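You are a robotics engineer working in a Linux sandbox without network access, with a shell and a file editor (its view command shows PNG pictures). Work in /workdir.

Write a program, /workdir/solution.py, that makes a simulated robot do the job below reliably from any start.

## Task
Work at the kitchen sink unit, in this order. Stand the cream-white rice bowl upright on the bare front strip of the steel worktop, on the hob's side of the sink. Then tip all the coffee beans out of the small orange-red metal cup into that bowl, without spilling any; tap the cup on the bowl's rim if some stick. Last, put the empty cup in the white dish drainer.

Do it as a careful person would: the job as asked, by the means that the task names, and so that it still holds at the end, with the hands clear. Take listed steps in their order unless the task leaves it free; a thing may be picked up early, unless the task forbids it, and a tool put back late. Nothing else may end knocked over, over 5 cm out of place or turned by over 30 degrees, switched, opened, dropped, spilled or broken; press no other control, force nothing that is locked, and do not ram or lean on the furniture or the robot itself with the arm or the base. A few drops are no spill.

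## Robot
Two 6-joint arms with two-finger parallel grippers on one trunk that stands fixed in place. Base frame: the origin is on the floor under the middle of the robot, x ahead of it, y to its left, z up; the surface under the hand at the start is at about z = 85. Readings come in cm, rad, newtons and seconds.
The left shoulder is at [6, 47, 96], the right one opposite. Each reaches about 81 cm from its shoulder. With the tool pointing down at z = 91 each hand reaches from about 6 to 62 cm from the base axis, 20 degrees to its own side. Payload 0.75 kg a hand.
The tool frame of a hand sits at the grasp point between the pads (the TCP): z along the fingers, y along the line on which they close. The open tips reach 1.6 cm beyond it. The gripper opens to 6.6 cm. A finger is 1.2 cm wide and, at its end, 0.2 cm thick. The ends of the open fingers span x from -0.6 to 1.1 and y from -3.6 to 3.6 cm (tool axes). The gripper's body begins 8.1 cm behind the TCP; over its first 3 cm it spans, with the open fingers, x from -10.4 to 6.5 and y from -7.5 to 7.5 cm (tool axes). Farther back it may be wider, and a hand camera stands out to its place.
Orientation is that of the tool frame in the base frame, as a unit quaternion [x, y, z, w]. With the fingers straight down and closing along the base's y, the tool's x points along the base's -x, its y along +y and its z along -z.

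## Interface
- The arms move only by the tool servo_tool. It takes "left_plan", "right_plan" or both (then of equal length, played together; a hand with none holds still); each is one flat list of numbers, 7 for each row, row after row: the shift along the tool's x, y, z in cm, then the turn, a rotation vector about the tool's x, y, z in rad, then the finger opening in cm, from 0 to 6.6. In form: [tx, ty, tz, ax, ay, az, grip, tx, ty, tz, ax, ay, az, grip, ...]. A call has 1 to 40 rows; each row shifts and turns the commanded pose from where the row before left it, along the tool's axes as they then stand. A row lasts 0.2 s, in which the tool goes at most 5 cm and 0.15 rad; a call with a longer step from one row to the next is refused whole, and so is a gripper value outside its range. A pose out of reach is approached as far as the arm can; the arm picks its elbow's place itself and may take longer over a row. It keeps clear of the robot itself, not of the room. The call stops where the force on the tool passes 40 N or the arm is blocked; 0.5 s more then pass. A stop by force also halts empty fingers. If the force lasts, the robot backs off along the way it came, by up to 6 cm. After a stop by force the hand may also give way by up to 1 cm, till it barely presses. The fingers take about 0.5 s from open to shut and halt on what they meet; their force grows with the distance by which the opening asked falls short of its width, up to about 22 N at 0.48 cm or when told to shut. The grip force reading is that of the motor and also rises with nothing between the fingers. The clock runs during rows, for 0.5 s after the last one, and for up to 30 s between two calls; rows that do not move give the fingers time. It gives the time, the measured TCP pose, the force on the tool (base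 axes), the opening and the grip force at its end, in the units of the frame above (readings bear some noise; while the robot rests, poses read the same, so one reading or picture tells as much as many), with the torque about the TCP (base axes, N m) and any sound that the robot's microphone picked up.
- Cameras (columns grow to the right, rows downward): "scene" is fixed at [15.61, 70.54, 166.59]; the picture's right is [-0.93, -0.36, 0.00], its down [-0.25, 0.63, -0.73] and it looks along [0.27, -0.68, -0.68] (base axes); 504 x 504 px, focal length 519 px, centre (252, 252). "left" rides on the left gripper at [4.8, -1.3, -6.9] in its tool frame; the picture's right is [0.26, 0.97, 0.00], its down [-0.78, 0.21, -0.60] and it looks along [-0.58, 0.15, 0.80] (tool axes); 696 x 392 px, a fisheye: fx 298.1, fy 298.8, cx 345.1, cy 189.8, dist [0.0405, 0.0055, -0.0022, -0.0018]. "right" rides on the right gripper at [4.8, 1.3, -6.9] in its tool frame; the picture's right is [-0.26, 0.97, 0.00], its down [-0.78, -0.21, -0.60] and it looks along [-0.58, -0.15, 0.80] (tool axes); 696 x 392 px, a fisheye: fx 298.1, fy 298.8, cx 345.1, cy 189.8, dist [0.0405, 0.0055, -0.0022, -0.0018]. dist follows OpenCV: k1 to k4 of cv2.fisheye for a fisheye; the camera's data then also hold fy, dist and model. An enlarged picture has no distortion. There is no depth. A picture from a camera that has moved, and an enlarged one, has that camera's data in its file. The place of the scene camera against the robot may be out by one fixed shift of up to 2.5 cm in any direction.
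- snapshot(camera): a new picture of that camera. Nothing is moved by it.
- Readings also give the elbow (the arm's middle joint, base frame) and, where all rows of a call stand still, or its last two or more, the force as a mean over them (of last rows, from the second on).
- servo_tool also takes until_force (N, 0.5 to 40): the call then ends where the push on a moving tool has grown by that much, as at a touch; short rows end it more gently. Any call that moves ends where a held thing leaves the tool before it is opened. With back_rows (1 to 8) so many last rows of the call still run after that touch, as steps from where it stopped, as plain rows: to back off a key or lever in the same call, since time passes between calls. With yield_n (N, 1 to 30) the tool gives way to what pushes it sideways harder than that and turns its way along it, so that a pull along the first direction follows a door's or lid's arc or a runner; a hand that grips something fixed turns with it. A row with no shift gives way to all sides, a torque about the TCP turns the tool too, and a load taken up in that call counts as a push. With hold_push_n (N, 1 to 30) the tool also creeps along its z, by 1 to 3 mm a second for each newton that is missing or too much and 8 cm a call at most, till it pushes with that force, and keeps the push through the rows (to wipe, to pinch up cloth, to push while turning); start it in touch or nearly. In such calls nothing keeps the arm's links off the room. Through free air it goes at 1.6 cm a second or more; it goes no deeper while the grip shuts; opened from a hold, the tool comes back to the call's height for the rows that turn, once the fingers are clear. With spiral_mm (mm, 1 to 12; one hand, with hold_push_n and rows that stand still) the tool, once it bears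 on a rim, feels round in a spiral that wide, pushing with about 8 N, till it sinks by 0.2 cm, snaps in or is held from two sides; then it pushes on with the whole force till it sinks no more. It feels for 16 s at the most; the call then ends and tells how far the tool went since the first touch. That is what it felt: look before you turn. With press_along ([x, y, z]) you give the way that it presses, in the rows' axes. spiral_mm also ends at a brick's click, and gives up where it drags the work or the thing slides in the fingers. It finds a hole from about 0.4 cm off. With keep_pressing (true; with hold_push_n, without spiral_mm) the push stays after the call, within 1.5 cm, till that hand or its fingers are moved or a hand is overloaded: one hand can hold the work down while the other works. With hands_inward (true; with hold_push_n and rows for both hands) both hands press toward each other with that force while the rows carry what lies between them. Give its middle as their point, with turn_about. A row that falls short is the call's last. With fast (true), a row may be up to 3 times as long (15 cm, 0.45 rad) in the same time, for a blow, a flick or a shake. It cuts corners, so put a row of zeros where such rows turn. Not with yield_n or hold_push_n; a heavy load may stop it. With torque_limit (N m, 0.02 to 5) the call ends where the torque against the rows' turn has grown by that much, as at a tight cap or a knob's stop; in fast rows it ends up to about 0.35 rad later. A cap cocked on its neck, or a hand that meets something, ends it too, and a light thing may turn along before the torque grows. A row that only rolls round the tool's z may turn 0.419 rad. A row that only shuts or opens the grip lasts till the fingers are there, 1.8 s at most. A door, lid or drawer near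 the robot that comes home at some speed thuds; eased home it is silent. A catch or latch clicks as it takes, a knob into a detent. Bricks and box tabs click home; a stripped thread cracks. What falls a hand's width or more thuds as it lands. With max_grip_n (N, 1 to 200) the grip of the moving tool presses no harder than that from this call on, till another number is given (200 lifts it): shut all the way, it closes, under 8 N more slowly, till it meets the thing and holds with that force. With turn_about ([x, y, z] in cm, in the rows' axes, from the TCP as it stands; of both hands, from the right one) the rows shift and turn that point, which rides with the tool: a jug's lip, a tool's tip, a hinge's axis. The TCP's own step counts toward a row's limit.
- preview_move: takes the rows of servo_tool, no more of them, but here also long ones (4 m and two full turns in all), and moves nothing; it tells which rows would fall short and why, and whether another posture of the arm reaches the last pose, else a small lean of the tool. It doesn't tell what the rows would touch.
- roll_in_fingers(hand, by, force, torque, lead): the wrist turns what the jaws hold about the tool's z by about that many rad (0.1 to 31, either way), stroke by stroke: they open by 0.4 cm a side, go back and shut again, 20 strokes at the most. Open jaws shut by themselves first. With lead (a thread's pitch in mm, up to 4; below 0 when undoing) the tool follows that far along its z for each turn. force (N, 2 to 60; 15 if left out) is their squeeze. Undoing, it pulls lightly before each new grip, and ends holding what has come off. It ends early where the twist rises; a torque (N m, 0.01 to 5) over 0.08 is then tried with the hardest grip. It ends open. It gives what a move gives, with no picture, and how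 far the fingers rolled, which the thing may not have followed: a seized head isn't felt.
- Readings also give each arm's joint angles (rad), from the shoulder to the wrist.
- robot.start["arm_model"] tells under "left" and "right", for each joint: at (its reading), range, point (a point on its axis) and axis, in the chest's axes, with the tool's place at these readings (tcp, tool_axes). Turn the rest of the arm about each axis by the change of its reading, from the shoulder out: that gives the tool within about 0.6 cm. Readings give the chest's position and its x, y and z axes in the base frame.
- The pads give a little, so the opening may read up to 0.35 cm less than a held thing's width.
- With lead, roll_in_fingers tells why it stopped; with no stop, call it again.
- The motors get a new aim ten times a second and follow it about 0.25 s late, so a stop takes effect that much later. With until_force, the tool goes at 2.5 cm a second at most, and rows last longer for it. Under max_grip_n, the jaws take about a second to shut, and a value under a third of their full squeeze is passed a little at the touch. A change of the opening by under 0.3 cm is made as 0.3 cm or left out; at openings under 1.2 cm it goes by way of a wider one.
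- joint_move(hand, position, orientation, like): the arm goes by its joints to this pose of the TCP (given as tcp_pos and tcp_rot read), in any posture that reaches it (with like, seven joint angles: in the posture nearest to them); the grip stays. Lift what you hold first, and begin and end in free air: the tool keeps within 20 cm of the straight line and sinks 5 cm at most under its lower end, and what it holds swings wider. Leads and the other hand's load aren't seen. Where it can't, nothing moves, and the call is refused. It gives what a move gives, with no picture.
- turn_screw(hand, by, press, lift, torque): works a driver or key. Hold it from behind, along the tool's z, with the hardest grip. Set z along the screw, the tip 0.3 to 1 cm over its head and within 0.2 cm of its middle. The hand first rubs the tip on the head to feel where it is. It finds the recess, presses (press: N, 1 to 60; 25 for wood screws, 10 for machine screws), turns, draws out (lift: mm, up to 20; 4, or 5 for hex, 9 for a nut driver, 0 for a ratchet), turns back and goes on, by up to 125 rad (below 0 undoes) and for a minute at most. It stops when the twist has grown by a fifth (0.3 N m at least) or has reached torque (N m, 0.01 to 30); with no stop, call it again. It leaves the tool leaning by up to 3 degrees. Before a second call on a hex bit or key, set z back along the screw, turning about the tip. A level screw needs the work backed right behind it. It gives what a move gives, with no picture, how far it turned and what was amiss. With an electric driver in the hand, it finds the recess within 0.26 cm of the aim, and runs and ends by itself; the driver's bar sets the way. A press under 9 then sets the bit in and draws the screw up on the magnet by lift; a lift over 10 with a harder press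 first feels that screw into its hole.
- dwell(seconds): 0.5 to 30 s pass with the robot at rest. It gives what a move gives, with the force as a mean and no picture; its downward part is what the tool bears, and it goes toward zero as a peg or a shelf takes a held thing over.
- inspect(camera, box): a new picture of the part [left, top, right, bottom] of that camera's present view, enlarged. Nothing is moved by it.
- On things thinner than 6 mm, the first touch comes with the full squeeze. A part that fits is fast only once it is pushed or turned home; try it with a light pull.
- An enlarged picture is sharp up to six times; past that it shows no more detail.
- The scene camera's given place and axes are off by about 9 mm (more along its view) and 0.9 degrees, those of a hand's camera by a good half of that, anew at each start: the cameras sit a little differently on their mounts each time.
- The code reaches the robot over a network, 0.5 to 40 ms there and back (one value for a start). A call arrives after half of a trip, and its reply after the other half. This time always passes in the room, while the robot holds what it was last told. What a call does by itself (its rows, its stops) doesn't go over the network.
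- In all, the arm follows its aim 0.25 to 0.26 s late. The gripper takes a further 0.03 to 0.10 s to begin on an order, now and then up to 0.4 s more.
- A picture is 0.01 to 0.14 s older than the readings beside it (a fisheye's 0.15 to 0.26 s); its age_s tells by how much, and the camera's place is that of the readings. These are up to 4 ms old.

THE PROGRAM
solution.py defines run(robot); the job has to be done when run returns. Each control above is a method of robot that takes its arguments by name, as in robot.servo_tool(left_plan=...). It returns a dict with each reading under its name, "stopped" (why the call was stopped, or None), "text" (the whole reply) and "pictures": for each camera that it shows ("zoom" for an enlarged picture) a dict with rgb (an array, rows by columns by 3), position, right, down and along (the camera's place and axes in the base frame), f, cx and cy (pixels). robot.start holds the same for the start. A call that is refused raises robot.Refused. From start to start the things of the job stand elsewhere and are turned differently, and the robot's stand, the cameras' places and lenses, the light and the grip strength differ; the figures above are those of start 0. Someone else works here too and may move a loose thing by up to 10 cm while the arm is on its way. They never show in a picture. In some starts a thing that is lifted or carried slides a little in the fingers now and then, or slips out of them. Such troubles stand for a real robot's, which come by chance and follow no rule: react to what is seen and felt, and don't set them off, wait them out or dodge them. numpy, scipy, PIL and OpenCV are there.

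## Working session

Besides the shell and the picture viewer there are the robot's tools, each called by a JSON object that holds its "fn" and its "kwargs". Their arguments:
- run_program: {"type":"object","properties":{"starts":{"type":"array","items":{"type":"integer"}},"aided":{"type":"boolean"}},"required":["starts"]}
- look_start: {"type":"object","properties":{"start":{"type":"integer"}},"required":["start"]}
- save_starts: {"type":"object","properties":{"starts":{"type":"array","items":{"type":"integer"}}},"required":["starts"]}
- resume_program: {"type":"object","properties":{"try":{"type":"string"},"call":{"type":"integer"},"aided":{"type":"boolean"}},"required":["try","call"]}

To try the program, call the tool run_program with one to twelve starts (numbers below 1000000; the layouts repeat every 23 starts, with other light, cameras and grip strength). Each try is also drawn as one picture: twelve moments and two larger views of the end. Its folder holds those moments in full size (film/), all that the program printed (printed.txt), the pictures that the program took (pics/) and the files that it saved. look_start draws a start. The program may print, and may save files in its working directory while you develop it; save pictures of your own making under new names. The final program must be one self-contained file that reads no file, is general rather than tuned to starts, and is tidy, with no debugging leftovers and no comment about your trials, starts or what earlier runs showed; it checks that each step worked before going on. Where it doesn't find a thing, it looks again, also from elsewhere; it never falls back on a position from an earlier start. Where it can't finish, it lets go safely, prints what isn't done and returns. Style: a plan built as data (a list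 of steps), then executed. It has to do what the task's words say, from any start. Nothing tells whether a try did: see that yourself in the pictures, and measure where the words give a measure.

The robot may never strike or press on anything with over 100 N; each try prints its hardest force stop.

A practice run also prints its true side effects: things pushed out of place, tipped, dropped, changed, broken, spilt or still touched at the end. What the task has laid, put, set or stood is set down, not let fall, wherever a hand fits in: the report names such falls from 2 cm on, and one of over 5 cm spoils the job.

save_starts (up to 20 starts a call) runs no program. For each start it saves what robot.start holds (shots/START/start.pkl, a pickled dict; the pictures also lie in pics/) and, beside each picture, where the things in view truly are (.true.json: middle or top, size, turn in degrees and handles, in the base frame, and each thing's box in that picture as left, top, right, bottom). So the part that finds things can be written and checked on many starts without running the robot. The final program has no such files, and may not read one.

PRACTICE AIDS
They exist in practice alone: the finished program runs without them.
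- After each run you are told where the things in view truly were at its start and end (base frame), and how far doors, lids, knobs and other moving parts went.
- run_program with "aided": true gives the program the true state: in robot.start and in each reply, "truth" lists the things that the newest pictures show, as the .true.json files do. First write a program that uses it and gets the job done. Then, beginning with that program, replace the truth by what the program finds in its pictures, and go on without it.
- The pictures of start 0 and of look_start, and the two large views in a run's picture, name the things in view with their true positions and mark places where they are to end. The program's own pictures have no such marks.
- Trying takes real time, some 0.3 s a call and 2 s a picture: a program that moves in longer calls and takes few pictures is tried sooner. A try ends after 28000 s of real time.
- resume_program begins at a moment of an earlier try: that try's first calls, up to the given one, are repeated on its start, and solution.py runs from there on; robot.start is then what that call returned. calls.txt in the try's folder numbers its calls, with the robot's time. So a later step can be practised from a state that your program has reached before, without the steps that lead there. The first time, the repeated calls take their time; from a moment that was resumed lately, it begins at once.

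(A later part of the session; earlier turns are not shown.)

{"fn": "run_program", "kwargs": {"starts": [25,37,59,39,40,41,35,34], "aided": true}}

```text
start 25: the program ran to its end; ended at 250 s after 181 calls; force stops 0; side effects: none; picture: runs/014_start25/film.png
truly, at the start (base frame, cm): rice bowl middle [51.0, -7.1, 89.0], turned 0.0 degrees; steel worktop top [32.0, -38.0, 85.0], turned 0.0 degrees; coffee bean cup middle [28.2, -4.4, 87.5], turned 148.0 degrees; dish drainer middle [54.7, -7.3, 90.1], turned 8.0 degrees; induction hob lower button middle [41.7, -43.2, 86.6], slid to -0.0 (shut 0.0, open 0.2); induction hob higher button middle [41.7, -47.2, 86.6], slid to -0.0 (shut 0.0, open 0.2); kitchen tap spout middle [58.8, 24.3, 97.7], turned to 0.0 degrees (shut -35.0, open 35.0); drip tub middle [54.7, -7.3, 89.6], turned 8.0 degrees; induction hob power button middle [41.7, -52.2, 86.6], slid to -0.0 (shut 0.0, open 0.2)
truly, at the end (base frame, cm): rice bowl middle [32.4, -38.0, 88.0], turned -82.0 degrees; steel worktop top [32.0, -38.0, 85.0], turned 0.0 degrees; coffee bean cup middle [59.6, -9.5, 88.5], turned 107.0 degrees; dish drainer middle [54.7, -7.3, 90.1], turned 8.0 degrees; induction hob lower button middle [41.7, -43.2, 86.6], slid to -0.0 (shut 0.0, open 0.2); induction hob higher button middle [41.7, -47.2, 86.6], slid to -0.0 (shut 0.0, open 0.2); induction hob power button middle [41.7, -52.2, 86.6], slid to -0.0 (shut 0.0, open 0.2); kitchen tap spout middle [58.8, 24.3, 97.7], turned to 0.0 degrees (shut -35.0, open 35.0); kitchen light switch middle [21.3, -88.3, 122.3], turned to 5.0 degrees (shut -5.0, open 5.0)
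truly, parts that move: induction hob lower button slides from 0 (shut) to 2 (open) mm: -0 at the start, -0 to -0 on the way, -0 at the end; induction hob higher button slides from 0 (shut) to 2 (open) mm: -0 at the start, -0 to -0 on the way, -0 at the end; kitchen tap spout turns from -35 (shut) to 35 (open) degrees: 0 at the start, 0 to 0 on the way, 0 at the end; induction hob power button slides from 0 (shut) to 2 (open) mm: -0 at the start, -0 to -0 on the way, -0 at the end; kitchen tap lever turns from 0 (shut) to 25 (open) degrees: -0 at the start, -0 to -0 on the way, -0 at the end; kitchen tap heat collar turns from -40 (shut) to 40 (open) degrees: -0 at the start, -0 to -0 on the way, -0 at the end; window crescent latch turns from 0 (shut) to 170 (open) degrees: -0 at the start, -0 to -0 on the way, -0 at the end; kitchen light switch turns from -5 (shut) to 5 (open) degrees: 5 at the start, 5 to 5 on the way, 5 at the end
The job is done.

start 37: the program ran to its end; ended at 239 s after 180 calls; force stops 0; side effects: none; picture: runs/014_start37/film.png
truly, at the start (base frame, cm): rice bowl middle [51.0, -2.1, 89.0], turned 0.0 degrees; steel worktop top [32.0, -33.0, 85.0], turned 0.0 degrees; coffee bean cup middle [27.8, -5.9, 87.7], turned -127.0 degrees; dish drainer middle [54.7, -2.3, 90.1], turned 8.0 degrees; induction hob lower button middle [41.7, -38.2, 86.6], slid to -0.0 (shut 0.0, open 0.2); kitchen tap spout middle [58.8, 29.3, 97.7], turned to 0.0 degrees (shut -35.0, open 35.0); induction hob higher button middle [41.7, -42.2, 86.6], slid to -0.0 (shut 0.0, open 0.2); induction hob power button middle [41.7, -47.2, 86.6], slid to -0.0 (shut 0.0, open 0.2); drip tub middle [54.7, -2.3, 89.6], turned 8.0 degrees
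truly, at the end (base frame, cm): rice bowl middle [32.3, -32.9, 88.0], turned -54.0 degrees; steel worktop top [32.0, -33.0, 85.0], turned 0.0 degrees; coffee bean cup middle [61.9, 0.3, 88.6], turned -153.0 degrees; dish drainer middle [54.7, -2.3, 90.1], turned 8.0 degrees; induction hob higher button middle [41.7, -42.2, 86.6], slid to -0.0 (shut 0.0, open 0.2); induction hob power button middle [41.7, -47.2, 86.6], slid to -0.0 (shut 0.0, open 0.2); induction hob lower button middle [41.7, -38.2, 86.6], slid to -0.0 (shut 0.0, open 0.2); kitchen light switch middle [21.3, -83.3, 122.3], turned to 5.0 degrees (shut -5.0, open 5.0); kitchen tap spout middle [58.8, 29.3, 97.7], turned to 0.0 degrees (shut -35.0, open 35.0)
truly, parts that move: induction hob lower button slides from 0 (shut) to 2 (open) mm: -0 at the start, -0 to -0 on the way, -0 at the end; kitchen tap spout turns from -35 (shut) to 35 (open) degrees: 0 at the start, 0 to 0 on the way, 0 at the end; induction hob higher button slides from 0 (shut) to 2 (open) mm: -0 at the start, -0 to -0 on the way, -0 at the end; induction hob power button slides from 0 (shut) to 2 (open) mm: -0 at the start, -0 to -0 on the way, -0 at the end; kitchen tap lever turns from 0 (shut) to 25 (open) degrees: -0 at the start, -0 to -0 on the way, -0 at the end; window crescent latch turns from 0 (shut) to 170 (open) degrees: -0 at the start, -0 to -0 on the way, -0 at the end; kitchen tap heat collar turns from -40 (shut) to 40 (open) degrees: -0 at the start, -0 to -0 on the way, -0 at the end; kitchen light switch turns from -5 (shut) to 5 (open) degrees: 5 at the start, 5 to 5 on the way, 5 at the end
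The job is done.

start 59: the program ran to its end; ended at 312 s after 216 calls; force stops 0; side effects: none; picture: runs/014_start59/film.png
truly, at the start (base frame, cm): rice bowl middle [51.0, 17.9, 89.0], turned 0.0 degrees; steel worktop top [32.0, -13.0, 85.0], turned 0.0 degrees; coffee bean cup middle [27.2, 19.8, 87.7], turned 137.0 degrees; dish drainer middle [54.7, 17.7, 90.1], turned 8.0 degrees; induction hob power button middle [41.7, -27.2, 86.6], slid to -0.0 (shut 0.0, open 0.2); induction hob higher button middle [41.7, -22.2, 86.6], slid to -0.0 (shut 0.0, open 0.2); induction hob lower button middle [41.7, -18.2, 86.6], slid to -0.0 (shut 0.0, open 0.2); drip tub middle [54.7, 17.7, 89.6], turned 8.0 degrees; kitchen tap spout middle [58.8, 49.3, 97.7], turned to 0.0 degrees (shut -35.0, open 35.0)
truly, at the end (base frame, cm): rice bowl middle [33.2, -2.2, 88.0], turned -36.0 degrees; steel worktop top [32.0, -13.0, 85.0], turned 0.0 degrees; coffee bean cup middle [60.9, 17.0, 88.6], turned 93.0 degrees; dish drainer middle [54.7, 17.7, 90.1], turned 8.0 degrees; kitchen light switch middle [21.3, -63.3, 122.3], turned to 5.0 degrees (shut -5.0, open 5.0); induction hob power button middle [41.7, -27.2, 86.6], slid to -0.0 (shut 0.0, open 0.2); kitchen tap spout middle [58.8, 49.3, 97.7], turned to 0.0 degrees (shut -35.0, open 35.0); induction hob higher button middle [41.7, -22.2, 86.6], slid to -0.0 (shut 0.0, open 0.2); induction hob lower button middle [41.7, -18.2, 86.6], slid to -0.0 (shut 0.0, open 0.2)
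truly, parts that move: induction hob power button slides from 0 (shut) to 2 (open) mm: -0 at the start, -0 to -0 on the way, -0 at the end; induction hob higher button slides from 0 (shut) to 2 (open) mm: -0 at the start, -0 to -0 on the way, -0 at the end; induction hob lower button slides from 0 (shut) to 2 (open) mm: -0 at the start, -0 to -0 on the way, -0 at the end; kitchen tap spout turns from -35 (shut) to 35 (open) degrees: 0 at the start, 0 to 0 on the way, 0 at the end; kitchen light switch turns from -5 (shut) to 5 (open) degrees: 5 at the start, 5 to 5 on the way, 5 at the end; kitchen tap lever turns from 0 (shut) to 25 (open) degrees: -0 at the start, -0 to -0 on the way, -0 at the end; window crescent latch turns from 0 (shut) to 170 (open) degrees: -0 at the start, -0 to -0 on the way, -0 at the end; kitchen tap heat collar turns from -40 (shut) to 40 (open) degrees: -0 at the start, -0 to -0 on the way, -0 at the end
Trouble, trying to take the bowl: the right arm has no way to move the bowl.
The job is done.

start 39: the program ran to its end; ended at 243 s after 181 calls; force stops 0; side effects: none; picture: runs/014_start39/film.png
truly, at the start (base frame, cm): rice bowl middle [51.0, -2.1, 89.0], turned 0.0 degrees; steel worktop top [32.0, -33.0, 85.0], turned 0.0 degrees; coffee bean cup middle [28.1, -14.6, 87.5], turned -8.0 degrees; dish drainer middle [54.7, -2.3, 90.1], turned 8.0 degrees; induction hob lower button middle [41.7, -38.2, 86.6], slid to -0.0 (shut 0.0, open 0.2); kitchen tap spout middle [58.8, 29.3, 97.7], turned to 0.0 degrees (shut -35.0, open 35.0); induction hob higher button middle [41.7, -42.2, 86.6], slid to -0.0 (shut 0.0, open 0.2); induction hob power button middle [41.7, -47.2, 86.6], slid to -0.0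 (shut 0.0, open 0.2); drip tub middle [54.7, -2.3, 89.6], turned 8.0 degrees
truly, at the end (base frame, cm): rice bowl middle [32.6, -36.0, 88.0], turned -73.0 degrees; steel worktop top [32.0, -33.0, 85.0], turned 0.0 degrees; coffee bean cup middle [59.6, -3.0, 88.6], turned -35.0 degrees; dish drainer middle [54.7, -2.3, 90.1], turned 8.0 degrees; induction hob higher button middle [41.7, -42.2, 86.6], slid to -0.0 (shut 0.0, open 0.2); induction hob power button middle [41.7, -47.2, 86.6], slid to -0.0 (shut 0.0, open 0.2); induction hob lower button middle [41.7, -38.2, 86.6], slid to -0.0 (shut 0.0, open 0.2); kitchen light switch middle [21.3, -83.3, 122.3], turned to 5.0 degrees (shut -5.0, open 5.0); kitchen tap spout middle [58.8, 29.3, 97.7], turned to 0.0 degrees (shut -35.0, open 35.0)
truly, parts that move: induction hob lower button slides from 0 (shut) to 2 (open) mm: -0 at the start, -0 to -0 on the way, -0 at the end; kitchen tap spout turns from -35 (shut) to 35 (open) degrees: 0 at the start, 0 to 0 on the way, 0 at the end; induction hob higher button slides from 0 (shut) to 2 (open) mm: -0 at the start, -0 to -0 on the way, -0 at the end; induction hob power button slides from 0 (shut) to 2 (open) mm: -0 at the start, -0 to -0 on the way, -0 at the end; kitchen tap lever turns from 0 (shut) to 25 (open) degrees: -0 at the start, -0 to -0 on the way, -0 at the end; kitchen tap heat collar turns from -40 (shut) to 40 (open) degrees: -0 at the start, -0 to -0 on the way, -0 at the end; window crescent latch turns from 0 (shut) to 170 (open) degrees: -0 at the start, -0 to -0 on the way, -0 at the end; kitchen light switch turns from -5 (shut) to 5 (open) degrees: 5 at the start, 5 to 5 on the way, 5 at the end
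The job is done.

start 40: the program ran to its end; ended at 244 s after 180 calls; force stops 0; side effects: none; picture: runs/014_start40/film.png
truly, at the start (base frame, cm): rice bowl middle [51.0, 2.9, 89.0], turned 0.0 degrees; steel worktop top [32.0, -28.0, 85.0], turned 0.0 degrees; coffee bean cup middle [28.7, 1.8, 87.5], turned 71.0 degrees; dish drainer middle [54.7, 2.7, 90.1], turned 8.0 degrees; induction hob lower button middle [41.7, -33.2, 86.6], slid to -0.0 (shut 0.0, open 0.2); drip tub middle [54.7, 2.7, 89.6], turned 8.0 degrees; induction hob higher button middle [41.7, -37.2, 86.6], slid to -0.0 (shut 0.0, open 0.2); kitchen tap spout middle [58.8, 34.3, 97.7], turned to 0.0 degrees (shut -35.0, open 35.0); induction hob power button middle [41.7, -42.2, 86.6], slid to -0.0 (shut 0.0, open 0.2)
truly, at the end (base frame, cm): rice bowl middle [32.6, -27.8, 88.0], turned -39.0 degrees; steel worktop top [32.0, -28.0, 85.0], turned 0.0 degrees; coffee bean cup middle [57.4, 4.9, 88.6], turned 62.0 degrees; dish drainer middle [54.7, 2.7, 90.1], turned 8.0 degrees; induction hob power button middle [41.7, -42.2, 86.6], slid to -0.0 (shut 0.0, open 0.2); induction hob higher button middle [41.7, -37.2, 86.6], slid to -0.0 (shut 0.0, open 0.2); kitchen light switch middle [21.3, -78.3, 122.3], turned to 5.0 degrees (shut -5.0, open 5.0); induction hob lower button middle [41.7, -33.2, 86.6], slid to -0.0 (shut 0.0, open 0.2)
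truly, parts that move: induction hob lower button slides from 0 (shut) to 2 (open) mm: -0 at the start, -0 to -0 on the way, -0 at the end; induction hob higher button slides from 0 (shut) to 2 (open) mm: -0 at the start, -0 to -0 on the way, -0 at the end; kitchen tap spout turns from -35 (shut) to 35 (open) degrees: 0 at the start, 0 to 0 on the way, 0 at the end; induction hob power button slides from 0 (shut) to 2 (open) mm: -0 at the start, -0 to -0 on the way, -0 at the end; window crescent latch turns from 0 (shut) to 170 (open) degrees: -0 at the start, -0 to -0 on the way, -0 at the end; kitchen tap lever turns from 0 (shut) to 25 (open) degrees: -0 at the start, -0 to -0 on the way, -0 at the end; kitchen tap heat collar turns from -40 (shut) to 40 (open) degrees: -0 at the start, -0 to -0 on the way, -0 at the end; kitchen light switch turns from -5 (shut) to 5 (open) degrees: 5 at the start, 5 to 5 on the way, 5 at the end
The job is done.

start 41: the program ran to its end; ended at 252 s after 180 calls; force stops 0; side effects: none; picture: runs/014_start41/film.png
truly, at the start (base frame, cm): rice bowl middle [51.0, -7.1, 89.0], turned 0.0 degrees; steel worktop top [32.0, -38.0, 85.0], turned 0.0 degrees; coffee bean cup middle [27.2, -4.7, 87.7], turned 86.0 degrees; dish drainer middle [54.7, -7.3, 90.1], turned 8.0 degrees; kitchen tap spout middle [58.8, 24.3, 97.7], turned to 0.0 degrees (shut -35.0, open 35.0); dish cloth middle [68.2, 56.4, 90.5], its own corners [[60.1, 49.6, 85.3], [73.9, 48.5, 85.3], [75.7, 62.7, 88.5], [62.0, 62.8, 87.4]], 61% lying open; kitchen tap lever middle [70.7, 26.0, 103.6], turned to -0.0 degrees (shut 0.0, open 25.0); induction hob lower button middle [41.7, -43.2, 86.6], slid to -0.0 (shut 0.0,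 open 0.2); induction hob higher button middle [41.7, -47.2, 86.6], slid to -0.0 (shut 0.0, open 0.2); drip tub middle [54.7, -7.3, 89.6], turned 8.0 degrees
truly, at the end (base frame, cm): rice bowl middle [32.9, -37.9, 88.0], turned -20.0 degrees; steel worktop top [32.0, -38.0, 85.0], turned 0.0 degrees; coffee bean cup middle [60.3, -8.8, 88.5], turned 36.0 degrees; dish drainer middle [54.8, -7.1, 90.1], turned 8.0 degrees; induction hob lower button middle [41.7, -43.2, 86.6], slid to -0.0 (shut 0.0, open 0.2); induction hob higher button middle [41.7, -47.2, 86.6], slid to -0.0 (shut 0.0, open 0.2); induction hob power button middle [41.7, -52.2, 86.6], slid to -0.0 (shut 0.0, open 0.2); kitchen tap spout middle [58.8, 24.3, 97.7], turned to 0.0 degrees (shut -35.0, open 35.0); kitchen light switch middle [21.3, -88.3, 122.3], turned to 5.0 degrees (shut -5.0, open 5.0)
truly, parts that move: kitchen tap spout turns from -35 (shut) to 35 (open) degrees: 0 at the start, 0 to 0 on the way, 0 at the end; kitchen tap lever turns from 0 (shut) to 25 (open) degrees: -0 at the start, -0 to -0 on the way, -0 at the end; induction hob lower button slides from 0 (shut) to 2 (open) mm: -0 at the start, -0 to -0 on the way, -0 at the end; induction hob higher button slides from 0 (shut) to 2 (open) mm: -0 at the start, -0 to -0 on the way, -0 at the end; induction hob power button slides from 0 (shut) to 2 (open) mm: -0 at the start, -0 to -0 on the way, -0 at the end; kitchen tap heat collar turns from -40 (shut) to 40 (open) degrees: -0 at the start, -0 to -0 on the way, -0 at the end; window crescent latch turns from 0 (shut) to 170 (open) degrees: -0 at the start, -0 to -0 on the way, -0 at the end; kitchen light switch turns from -5 (shut) to 5 (open) degrees: 5 at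 the start, 5 to 5 on the way, 5 at the end
The job is done.

start 35: the program ran to its end; ended at 248 s after 183 calls; force stops 0; side effects: none; picture: runs/014_start35/film.png
truly, at the start (base frame, cm): rice bowl middle [51.0, 2.9, 89.0], turned 0.0 degrees; steel worktop top [32.0, -28.0, 85.0], turned 0.0 degrees; coffee bean cup middle [28.1, -7.5, 87.5], turned 140.0 degrees; dish drainer middle [54.7, 2.7, 90.1], turned 8.0 degrees; kitchen tap spout middle [58.8, 34.3, 97.7], turned to 0.0 degrees (shut -35.0, open 35.0); induction hob lower button middle [41.7, -33.2, 86.6], slid to -0.0 (shut 0.0, open 0.2); induction hob higher button middle [41.7, -37.2, 86.6], slid to -0.0 (shut 0.0, open 0.2); drip tub middle [54.7, 2.7, 89.6], turned 8.0 degrees; kitchen tap lever middle [70.7, 36.0, 103.6], turned to -0.0 degrees (shut 0.0, open 25.0); induction hob power button middle [41.7, -42.2, 86.6], slid to -0.0 (shut 0.0, open 0.2)
truly, at the end (base frame, cm): rice bowl middle [32.5, -28.2, 88.0], turned -42.0 degrees; steel worktop top [32.0, -28.0, 85.0], turned 0.0 degrees; coffee bean cup middle [57.6, 4.7, 88.6], turned 137.0 degrees; dish drainer middle [54.7, 2.7, 90.1], turned 8.0 degrees; induction hob power button middle [41.7, -42.2, 86.6], slid to -0.0 (shut 0.0, open 0.2); induction hob higher button middle [41.7, -37.2, 86.6], slid to -0.0 (shut 0.0, open 0.2); kitchen light switch middle [21.3, -78.3, 122.3], turned to 5.0 degrees (shut -5.0, open 5.0); induction hob lower button middle [41.7, -33.2, 86.6], slid to -0.0 (shut 0.0, open 0.2); kitchen tap spout middle [58.8, 34.3, 97.7], turned to 0.0 degrees (shut -35.0, open 35.0)
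truly, parts that move: kitchen tap spout turns from -35 (shut) to 35 (open) degrees: 0 at the start, 0 to 0 on the way, 0 at the end; induction hob lower button slides from 0 (shut) to 2 (open) mm: -0 at the start, -0 to -0 on the way, -0 at the end; induction hob higher button slides from 0 (shut) to 2 (open) mm: -0 at the start, -0 to -0 on the way, -0 at the end; kitchen tap lever turns from 0 (shut) to 25 (open) degrees: -0 at the start, -0 to -0 on the way, -0 at the end; induction hob power button slides from 0 (shut) to 2 (open) mm: -0 at the start, -0 to -0 on the way, -0 at the end; window crescent latch turns from 0 (shut) to 170 (open) degrees: -0 at the start, -0 to -0 on the way, -0 at the end; kitchen tap heat collar turns from -40 (shut) to 40 (open) degrees: -0 at the start, -0 to -0 on the way, -0 at the end; kitchen light switch turns from -5 (shut) to 5 (open) degrees: 5 at the start, 5 to 5 on the way, 5 at the end
The job is done.

start 34: the program ran to its end; ended at 250 s after 186 calls; force stops 0; side effects: none; picture: runs/014_start34/film.png
truly, at the start (base frame, cm): rice bowl middle [56.0, 2.9, 89.0], turned 0.0 degrees; steel worktop top [37.0, -28.0, 85.0], turned 0.0 degrees; coffee bean cup middle [31.7, -5.5, 87.8], turned 82.0 degrees; dish drainer middle [59.7, 2.7, 90.1], turned 8.0 degrees; induction hob lower button middle [46.7, -33.2, 86.6], slid to -0.0 (shut 0.0, open 0.2); induction hob higher button middle [46.7, -37.2, 86.6], slid to -0.0 (shut 0.0, open 0.2); drip tub middle [59.7, 2.7, 89.6], turned 8.0 degrees
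truly, at the end (base frame, cm): rice bowl middle [37.4, -28.0, 88.0], turned -41.0 degrees; steel worktop top [37.0, -28.0, 85.0], turned 0.0 degrees; coffee bean cup middle [59.0, 5.4, 88.7], turned 89.0 degrees; dish drainer middle [59.6, 2.6, 90.1], turned 8.0 degrees; kitchen light switch middle [26.3, -78.3, 122.3], turned to 5.0 degrees (shut -5.0, open 5.0); induction hob power button middle [46.7, -42.2, 86.6], slid to -0.0 (shut 0.0, open 0.2); induction hob higher button middle [46.7, -37.2, 86.6], slid to -0.0 (shut 0.0, open 0.2); induction hob lower button middle [46.7, -33.2, 86.6], slid to -0.0 (shut 0.0, open 0.2)
truly, parts that move: induction hob lower button slides from 0 (shut) to 2 (open) mm: -0 at the start, -0 to -0 on the way, -0 at the end; induction hob higher button slides from 0 (shut) to 2 (open) mm: -0 at the start, -0 to -0 on the way, -0 at the end; kitchen tap spout turns from -35 (shut) to 35 (open) degrees: 0 at the start, 0 to 0 on the way, 0 at the end; induction hob power button slides from 0 (shut) to 2 (open) mm: -0 at the start, -0 to -0 on the way, -0 at the end; kitchen tap lever turns from 0 (shut) to 25 (open) degrees: -0 at the start, -0 to -0 on the way, -0 at the end; kitchen light switch turns from -5 (shut) to 5 (open) degrees: 5 at the start, 5 to 5 on the way, 5 at the end
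The job is done.
```

```bash
cd /workdir && cat mk.sh && wc -l src/* && cat src/00_head.py src/10_geom.py src/15_sight.py
```

```text
#!/bin/bash
# usage: mk.sh [extra dev files]   (no arguments: the final program)
cd /workdir && cat src/00_head.py src/10_geom.py src/15_sight.py src/20_arm.py src/30_kitchen.py src/40_job.py "$@" > solution.py && python3 -c "import ast;ast.parse(open('solution.py').read())" && wc -l solution.py
   58 src/00_head.py
  138 src/10_geom.py
  247 src/15_sight.py
  228 src/20_arm.py
  181 src/30_kitchen.py
  327 src/40_job.py
 1179 total
"""Stand the rice bowl on the worktop, pour the coffee beans into it, put the cup in the drainer.

The job is the list PLAN at the end of this file. Lengths are in cm and angles in degrees unless
noted; places are in the robot's base frame. A vessel's frame lies at the middle of its mouth.
"""
import itertools
from collections import Counter
from functools import cached_property, partial
from typing import Callable, NamedTuple

import cv2
import numpy as np
from scipy import ndimage
from scipy.optimize import least_squares
from scipy.signal import fftconvolve
from scipy.spatial.transform import Rotation

# Sizes of the kitchen's things.
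WORKTOP_Z = 85.0
CUP_HEIGHT, CUP_RIM_R, CUP_FOOT_R = 5.1, 2.92, 2.28
BOWL_HEIGHT, BOWL_RIM_R = 5.9, 5.75
BOWL_WALL_LEAN = 23
DRAINER_TOP_Z, DRAINER_FLOOR_Z = 94.6, 86.1
DRAINER_OUTSIDE = (17.7, 14.55, 5.8)    # half length, half width, corner radius
DRAINER_INSIDE = (15.6, 12.6, 4.0)
DRAINER_TAB = (1.05, 5.8)               # overhang and half width of the tab at either end
HOB_TOP_Z, HOB_RING_R = 86.6, 11.3
STRIP_FROM_HOB = (-25.0, 2.8)           # from the middle of the hob's ring to that of the strip
STRIP_LEEWAY = (3.5, 28.0)              # how far from that middle the bowl stands wholly on it

# How the things are held.
OPEN, PINCH_OPENING = 6.6, 3.5
PINCH_POINT = (-5.35, 0.0, -0.85)       # the TCP in the bowl's frame
CUP_GRIP_DEPTH, CUP_GRIP_LEAN = 1.8, 55
LEAST_GAP = {"bowl": 0.12, "cup": 4.3}  # with the fingers nearer than this the thing is gone
TRAVEL_Z, CARRY_Z = 99.5, 103.0         # TCP heights that clear the drainer: bare, and with a load
POUR_TILT = 130

MAP_STEP = 0.25
MOVE_RANGE = 14.0                       # how far from its last place a thing is first sought
UP = np.array([0.0, 0.0, 1.0])

# Pixels of a hand camera that the fingers leave free: when empty, and to either side of the cup.
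FREE_PIXELS = ((348, 95),)
PIXELS_BESIDE_CUP = ((155, 72), (541, 72))

# Poses of the right hand for a look round (x, y, z, yaw, lean, roll); the left one mirrors them.
ROUND = ((30, -22, 112, 0, 0, 0), (33, -4, 109, 30, 12, 0), (31, -13, 106, 0, 35, -60),
         (32, -28, 109, 10, 40, -110), (46, -18, 111, 20, 30, -110), (46, -25, 107, 40, 45, -110),
         (35, -26, 108, 100, 30, 50), (25, -22, 109, 80, 40, 100), (31, -13, 106, 40, 45, 100),
         (48, -6, 105, 45, 20, 0), (33, -8, 104, 50, -8, 0))
PARKED = (24, -44, 116, 0, 0, 0)


class Trouble(Exception):
    """A step did not work out; the message says what was seen or felt."""


# ---------------------------------------------------------------- geometry

class Pose(NamedTuple):
    """Place and axes (the columns of a matrix) of a frame."""
    p: np.ndarray
    R: np.ndarray

    def shifted(self, by):
        return Pose(self.p + by, self.R)

    def lifted(self, by):
        return self.shifted(by * UP)

    def at_least(self, z):
        return self.lifted(max(0.0, z - self.p[2]))

    def backed(self, distance):
        return self.shifted(-distance * self.R[:, 2])

    def then(self, local):
        return Pose(self.to_world(local.p), self.R @ local.R)

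    def inverse(self):
        return Pose(-self.p @ self.R, self.R.T)

    def to_world(self, points):
        return self.p + np.asarray(points) @ self.R.T

    def to_local(self, points):
        return (np.asarray(points) - self.p) @ self.R


def sin(angle):
    return np.sin(np.radians(angle))


def cos(angle):
    return np.cos(np.radians(angle))


def norm(v):
    return np.linalg.norm(v, axis=-1)


def unit(v):
    return v / np.maximum(np.linalg.norm(v, axis=-1, keepdims=True), 1e-9)


def flat(v):
    return np.array([v[0], v[1], 0.0])


def at_height(v, z):
    return np.array([v[0], v[1], z])


def bearing(v):
    return np.degrees(np.arctan2(v[1], v[0]))


def angle_between(a, b):
    return np.degrees(np.arccos(np.clip(unit(a) @ unit(b), -1, 1)))


def rot_z(a):
    return np.array([[cos(a), -sin(a), 0], [sin(a), cos(a), 0], [0, 0, 1]])


def rot_y(a):
    return np.array([[cos(a), 0, sin(a)], [0, 1, 0], [-sin(a), 0, cos(a)]])


def turn(rotation_vector):
    return cv2.Rodrigues(np.asarray(rotation_vector, float))[0]


def turn_between(a, b):
    """The smallest rotation that takes direction a to direction b."""
    return turn(unit(np.cross(a, b)) * np.radians(angle_between(a, b)))


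def tool_axes(yaw, lean, roll=0.0):
    """Fingers down, then swung forward by lean toward the bearing yaw, then rolled."""
    return rot_z(yaw) @ rot_y(180 - lean) @ rot_z(roll)


def line(start, end, step, swing):
    """Poses from start (left out) to end, at most step cm and swing rad apart."""
    spin = Rotation.from_matrix(start.R.T @ end.R).as_rotvec()
    n = max(1, int(np.ceil(max(norm(end.p - start.p) / step, norm(spin) / swing))))
    return [Pose(start.p + (end.p - start.p) * k / n, start.R @ turn(spin * k / n))
            for k in range(1, n + 1)]


def best_of(options):
    """Of (merit, choice) pairs the choice with the highest merit; None if there are none."""
    return max(options, key=lambda option: option[0], default=(0, None))[1]


def block(*spans):
    """A grid of points that fills a box."""
    axes = [np.linspace(a, b, int((b - a) / 1.5) + 2) for a, b in spans]
    return np.stack(np.meshgrid(*axes), -1).reshape(-1, 3)


def ring(radius, z=0.0, count=72):
    a = np.linspace(0, 360, count, endpoint=False)
    return np.c_[radius * cos(a), radius * sin(a), np.full(count, z)]


def rounded_box(shape, count=160):
    """Points spread evenly round a rounded rectangle about the origin."""
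    corners = ring(shape[2], count=40) @ rot_z(4.5).T
    corners += np.sign(corners) * (shape[0] - shape[2], shape[1] - shape[2], 0)
    corners = np.vstack([corners, corners[0]])
    run = np.r_[0, np.cumsum(norm(np.diff(corners, axis=0)))]
    return np.stack([np.interp(np.linspace(0, run[-1], count, endpoint=False), run, c) for c in corners.T], 1)


def rounded_box_distance(points, shape):
    """Signed level distance of points from a rounded rectangle about the origin."""
    q = np.abs(points[:, :2]) - np.array(shape[:2]) + shape[2]
    return norm(np.maximum(q, 0)) + np.minimum(q.max(1), 0) - shape[2]


def clearance(beside, above):
    """The least distance of points from a solid, given how far each is beside and above it."""
    gap = np.hypot(np.maximum(beside, 0), np.maximum(above, 0))
    return np.where(gap > 0, gap, np.maximum(beside, above)).min()


def cup_shell(count=72):
    """The cup's rim and foot."""
    return np.vstack([ring(CUP_RIM_R, 0, count), ring(CUP_FOOT_R, -CUP_HEIGHT, count)])


def tilt(pose):
    return angle_between(pose.R[:, 2], UP)
# ---------------------------------------------------------------- sight

class View:
    """A picture, with the pose of its camera (axes: right, down, along)."""

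    def __init__(self, picture):
        self.rgb = picture["rgb"]
        axes = np.c_[picture["right"], picture["down"], picture["along"]]
        self.pose = Pose(np.array(picture["position"], float), Rotation.from_matrix(axes).as_matrix())
        self.focal = np.array([picture["f"], picture.get("fy", picture["f"])])
        self.centre = np.array([picture["cx"], picture["cy"]])
        self.angles = np.linspace(0, 1.5, 600)
        if picture.get("model") == "fisheye":
            self.radii = self.angles * np.polyval([*picture["dist"][::-1], 1], self.angles ** 2)
        else:
            self.radii = np.tan(self.angles)

    def pixels(self, points):
        q = self.pose.to_local(points)
        radius = np.interp(np.arctan2(norm(q[..., :2]), q[..., 2]), self.angles, self.radii)
        return self.centre + self.focal * unit(q[..., :2]) * radius[..., None]

    def rays(self, pixels):
        """Directions of pixels in the camera's own axes."""
        q = (pixels - self.centre) / self.focal
        angle = np.interp(norm(q), self.radii, self.angles)
        return np.c_[unit(q) * np.sin(angle)[:, None], np.cos(angle)]

    @cached_property
    def colour(self):
        """The picture, smoothed and freed of its colour cast."""
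        rgb = cv2.GaussianBlur(self.rgb.astype(np.float32), (0, 0), 0.8)
        mean = rgb.mean(2)
        neutral = (mean > 90) & (rgb.max(2) < 250) & (np.ptp(rgb, axis=2) < 0.3 * mean)
        return rgb / np.median(rgb[neutral] / mean[neutral, None], axis=0) if neutral.any() else rgb

    @cached_property
    def grey(self):
        return self.colour.mean(2)

    @cached_property
    def red(self):
        return self.colour[..., 0] - self.colour[..., 1]

    @cached_property
    def copper(self):
        """1 within the hull of each copper-coloured patch, else 0."""
        mask = (self.red > 0.23 * (self.colour[..., :2].sum(2) + 16)).astype(np.uint8)
        mask = cv2.morphologyEx(mask, cv2.MORPH_CLOSE, np.ones((7, 7)))
        for patch in cv2.findContours(mask, cv2.RETR_EXTERNAL, cv2.CHAIN_APPROX_SIMPLE)[0]:
            cv2.fillConvexPoly(mask, cv2.convexHull(patch), 1)
        return mask.astype(np.float32)


def sample(layer, pixels):
    """A layer's values at a grid of pixels; NaN outside the picture."""
    return cv2.remap(layer, pixels.astype(np.float32), None, cv2.INTER_LINEAR, borderValue=np.nan)


def feature_matches(views):
    """Spots seen in two views: the two views' numbers and the two rays, leaving out the fingers."""
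    room = (np.sort([view.grey for view in views], axis=0)[-2] > 90).astype(np.uint8)
    room = cv2.erode(room, np.ones((9, 9)))
    sift, features, matches = cv2.SIFT_create(contrastThreshold=0.015), [], []
    for view in views:
        lit = 255 * (cv2.cvtColor(view.rgb, cv2.COLOR_RGB2GRAY) / 255) ** 0.7
        spots, looks = sift.detectAndCompute(lit.astype(np.uint8), room)
        if len(spots) < 10:
            raise Trouble("a hand camera shows next to nothing")
        features.append((view.rays(np.array([s.pt for s in spots]) - 0.25), unit(np.sqrt(looks))))
    for (i, (rays_i, looks_i)), (j, (rays_j, looks_j)) in itertools.combinations(enumerate(features), 2):
        unlike = 1 - looks_i @ looks_j.T
        best, (first, second) = unlike.argmin(1), np.partition(unlike, 1, axis=1)[:, :2].T
        sure = (first < 0.64 * second) & (unlike.argmin(0)[best] == np.arange(len(best)))
        matches.append(np.c_[np.tile([i, j], (sure.sum(), 1)), rays_i[sure], rays_j[best[sure]]])
    matches = np.unique(np.vstack(matches), axis=0)
    return *matches[:, :2].T.astype(int), matches[:, 2:5], matches[:, 5:]


def ground_grid(z):
    """Points of a level plane over the whole work area, MAP_STEP apart."""
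    x, y = np.meshgrid(np.arange(10, 90, MAP_STEP), np.arange(-70, 50, MAP_STEP))
    return np.stack([x, y, np.full_like(x, z)], -1)


def peak(score, grid, near):
    """The highest score and its grid point; within MOVE_RANGE of the pose near, if one is given."""
    if near:
        score = np.where(norm(grid[..., :2] - near.p[:2]) < MOVE_RANGE, score, -np.inf)
    return score.max(), grid.reshape(-1, 3)[score.argmax()]


def search_loops(views, near, loops, heights, yaws=(0,)):
    """The level pose at which closed rows of points best follow the pictures' edges."""
    half = int(norm(np.vstack(loops)).max() / MAP_STEP) + 2
    options = []
    for z in heights:
        grid = ground_grid(z)
        edges = np.zeros(grid.shape[:2], complex)
        for view in views:
            dy, dx = np.nan_to_num(np.gradient(sample(view.grey, view.pixels(grid))))
            edges += (dx + 1j * dy) ** 2 / (dx * dx + dy * dy + 16)
        for yaw in yaws:
            template = np.zeros((2 * half + 1,) * 2, complex)
            for loop in (loop @ rot_z(yaw).T for loop in loops):
                along = unit(np.roll(loop, -1, 0) - np.roll(loop, 1, 0))
                columns, rows = np.round(half - loop[:, :2] / MAP_STEP).astype(int).T
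                np.add.at(template, (rows, columns), (along[:, 1] + 1j * along[:, 0]) ** 2)
            score = ndimage.gaussian_filter(fftconvolve(edges, template, "same").real, 0.7)
            merit, place = peak(score, grid, near)
            options.append((merit, Pose(place, rot_z(yaw))))
    return best_of(options)


def search_cup(views, near):
    """The upright pose at which the pictures' copper patches overlap the most."""
    grid = ground_grid(WORKTOP_Z + 3)
    votes = sum(np.nan_to_num(sample(view.copper, view.pixels(grid))) for view in views)
    place = peak(ndimage.gaussian_filter(votes, 2 / MAP_STEP), grid, near)[1]
    return Pose(at_height(place, WORKTOP_Z + CUP_HEIGHT), np.eye(3))


def fit_outline(views, outline, guess, spread, layer="grey"):
    """Shift and turn a thing till its outline lies on the pictures' edges.

    outline(eye) gives points and their neighbours along the outline, in the thing's own frame.
    spread is how far the guess may be out: cm along, then degrees about, its three axes.
    Gives the pose and, for each view, the share of the outline that is borne out.
    """
    def posed(x):
        return Pose(guess.to_world(x[:3] * spread[:3]), guess.R @ turn(np.radians(x[3:] * spread[3:])))

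    def misses(x):
        pose = posed(x)
        return [((view.pixels(pose.to_world(points)) - seen) * across).sum(1)
                for view, points, seen, across in edges]

    def cost(x):
        miss = np.concatenate(misses(x)) / (reach * 3)
        return np.r_[miss / np.sqrt(1 + miss ** 2), x]

    x, spread = np.zeros(6), np.array(spread, float)
    for reach in [r for r in (2.0, 1.4, 1.0, 0.6, 0.35, 0.25) if r <= max(1.0, spread[0])]:
        edges, counts = [], []
        for view in views:
            pose = posed(x)
            points, neighbours = outline(pose.to_local(view.pose.p))
            at = view.pixels(pose.to_world(points))
            across = unit(view.pixels(pose.to_world(neighbours)) - at)[:, ::-1] * (-1, 1)
            across *= np.sign(((at - at.mean(0)) * across).sum(1, keepdims=True))
            width = max(3, int(reach * view.focal[0] / norm(pose.p - view.pose.p)))
            steps = np.arange(-width, width + 0.1, 0.5)
            slope = np.gradient(sample(getattr(view, layer), at[:, None] + steps[:, None] * across[:, None]), axis=1)
            slope = np.nan_to_num(np.abs(slope) if layer == "grey" else -slope)
            strength = np.sqrt(np.maximum(slope, 0)) * (1 - 0.5 * (steps / width) ** 2)
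            pick = strength.argmax(1)
            clear = (slope[np.arange(len(at)), pick] > 0.8) & (np.abs(steps[pick]) < width)
            edges.append((view, points[clear], (at + steps[pick, None] * across)[clear], across[clear]))
            counts.append(len(points))
        x = least_squares(cost, x, max_nfev=12).x
    pose = posed(x)
    return pose, np.array([(np.abs(miss) < max(1.0, 0.1 * view.focal[0] / norm(pose.p - view.pose.p))).sum() / count
                           for view, miss, count in zip(views, misses(x), counts)])


def loops_outline(loops):
    """The outline of a thing that shows the same closed loops from every side."""
    points, neighbours = np.vstack(loops), np.vstack([np.roll(loop, -1, 0) for loop in loops])
    return lambda eye: (points, neighbours)


def cup_outline(eye):
    """The cup's silhouette as seen from eye. The cup's frame is at the middle of its mouth."""
    rim, foot = ring(CUP_RIM_R), ring(CUP_FOOT_R, -CUP_HEIGHT)
    facing = ((eye - rim) * ring(1, (CUP_FOOT_R - CUP_RIM_R) / CUP_HEIGHT)).sum(1) > 0
    pairs = [(loop[shows], np.roll(loop, -1, 0)[shows])
             for loop, shows in ((rim, facing != (eye[2] > 0)), (foot, facing != (eye[2] < -CUP_HEIGHT)))]
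    for k in np.flatnonzero(facing != np.roll(facing, 1)):
        side = np.linspace(rim[k], foot[k], 20)
        pairs.append((side[1:-1], side[2:]))
    return tuple(map(np.vstack, zip(*pairs)))


def drainer_loops():
    outside = rounded_box(DRAINER_OUTSIDE)
    outside[:, 0] += np.sign(outside[:, 0]) * DRAINER_TAB[0] * (np.abs(outside[:, 1]) < DRAINER_TAB[1])
    return [outside, rounded_box(DRAINER_INSIDE)]


class Looks(NamedTuple):
    """How a thing is told in pictures."""
    outline: Callable
    search: Callable
    spread: tuple
    layer: str
    least_support: float

    def refit(self, views, guess, spread):
        """The thing's pose near the guess, or None if the views don't bear it out."""
        pose, support = fit_outline(views, self.outline, guess, spread, self.layer)
        return pose if support.max() >= self.least_support else None

    def find(self, views, near=None):
        """The thing's pose anywhere in the views, or about the pose near; None if it isn't seen."""
        guesses = [self.search(views, near)] + ([near] if near else [])
        fits = [fit_outline(views, self.outline, guess, self.spread, self.layer) for guess in guesses]
        return best_of((support.max(), pose) for pose, support in fits if support.max() >= self.least_support)


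def looks_of_loops(loops, heights, yaws, spread, least_support):
    search = partial(search_loops, loops=loops, heights=heights, yaws=yaws)
    return Looks(loops_outline(loops), search, spread, "grey", least_support)


LOOKS = {
    "hob": looks_of_loops([ring(HOB_RING_R, count=160)], [HOB_TOP_Z], [0], (1, 1, 1, 2, 2, 0), 0.55),
    "drainer": looks_of_loops(drainer_loops(), [DRAINER_TOP_Z], range(-90, 90, 3), (1, 1, 1, 1, 1, 3), 0.4),
    "bowl": looks_of_loops([ring(BOWL_RIM_R, count=120)], [WORKTOP_Z + BOWL_HEIGHT, DRAINER_FLOOR_Z + BOWL_HEIGHT],
                           [0], (1, 1, 0.7, 2, 2, 0), 0.62),
    "cup": Looks(cup_outline, search_cup, (2, 2, 0.5, 4, 4, 0), "red", 0.55),
}


def share_unmoved(before, now, points):
    """The share of the edges within the points' outline that two views of a fixed camera have alike."""
    within = np.zeros(before.grey.shape, np.uint8)
    cv2.fillConvexPoly(within, cv2.convexHull(before.pixels(points).astype(np.int32)), 1)
    old, new = (np.stack(np.gradient(view.grey), -1) for view in (before, now))
    edges = (within > 0) & (norm(old) > 6)
    return (norm(new - old) < 0.4 * norm(old))[edges].sum() / max(edges.sum(), 200)


def cup_box(view, expected):
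    """The box [left, top, right, bottom] round the copper patch that lies where the cup is expected."""
    count, _, stats, middles = cv2.connectedComponentsWithStats(view.copper.astype(np.uint8))
    pixel, size = view.pixels(expected), view.focal[0] * CUP_RIM_R / norm(expected - view.pose.p)
    middle = best_of((stats[k, cv2.CC_STAT_AREA], middles[k]) for k in range(1, count)
                     if norm(middles[k] - pixel) < 3 * size and stats[k, cv2.CC_STAT_AREA] > size ** 2)
    if middle is None:
        raise Trouble("the other hand does not see the cup")
    half = 1.8 * size
    middle = np.clip(middle, half, np.array(view.rgb.shape[1::-1]) - half - 1)
    return [int(v) for v in (*(middle - half), *(middle + half))]


def shows_beans(zoom):
    return False
```

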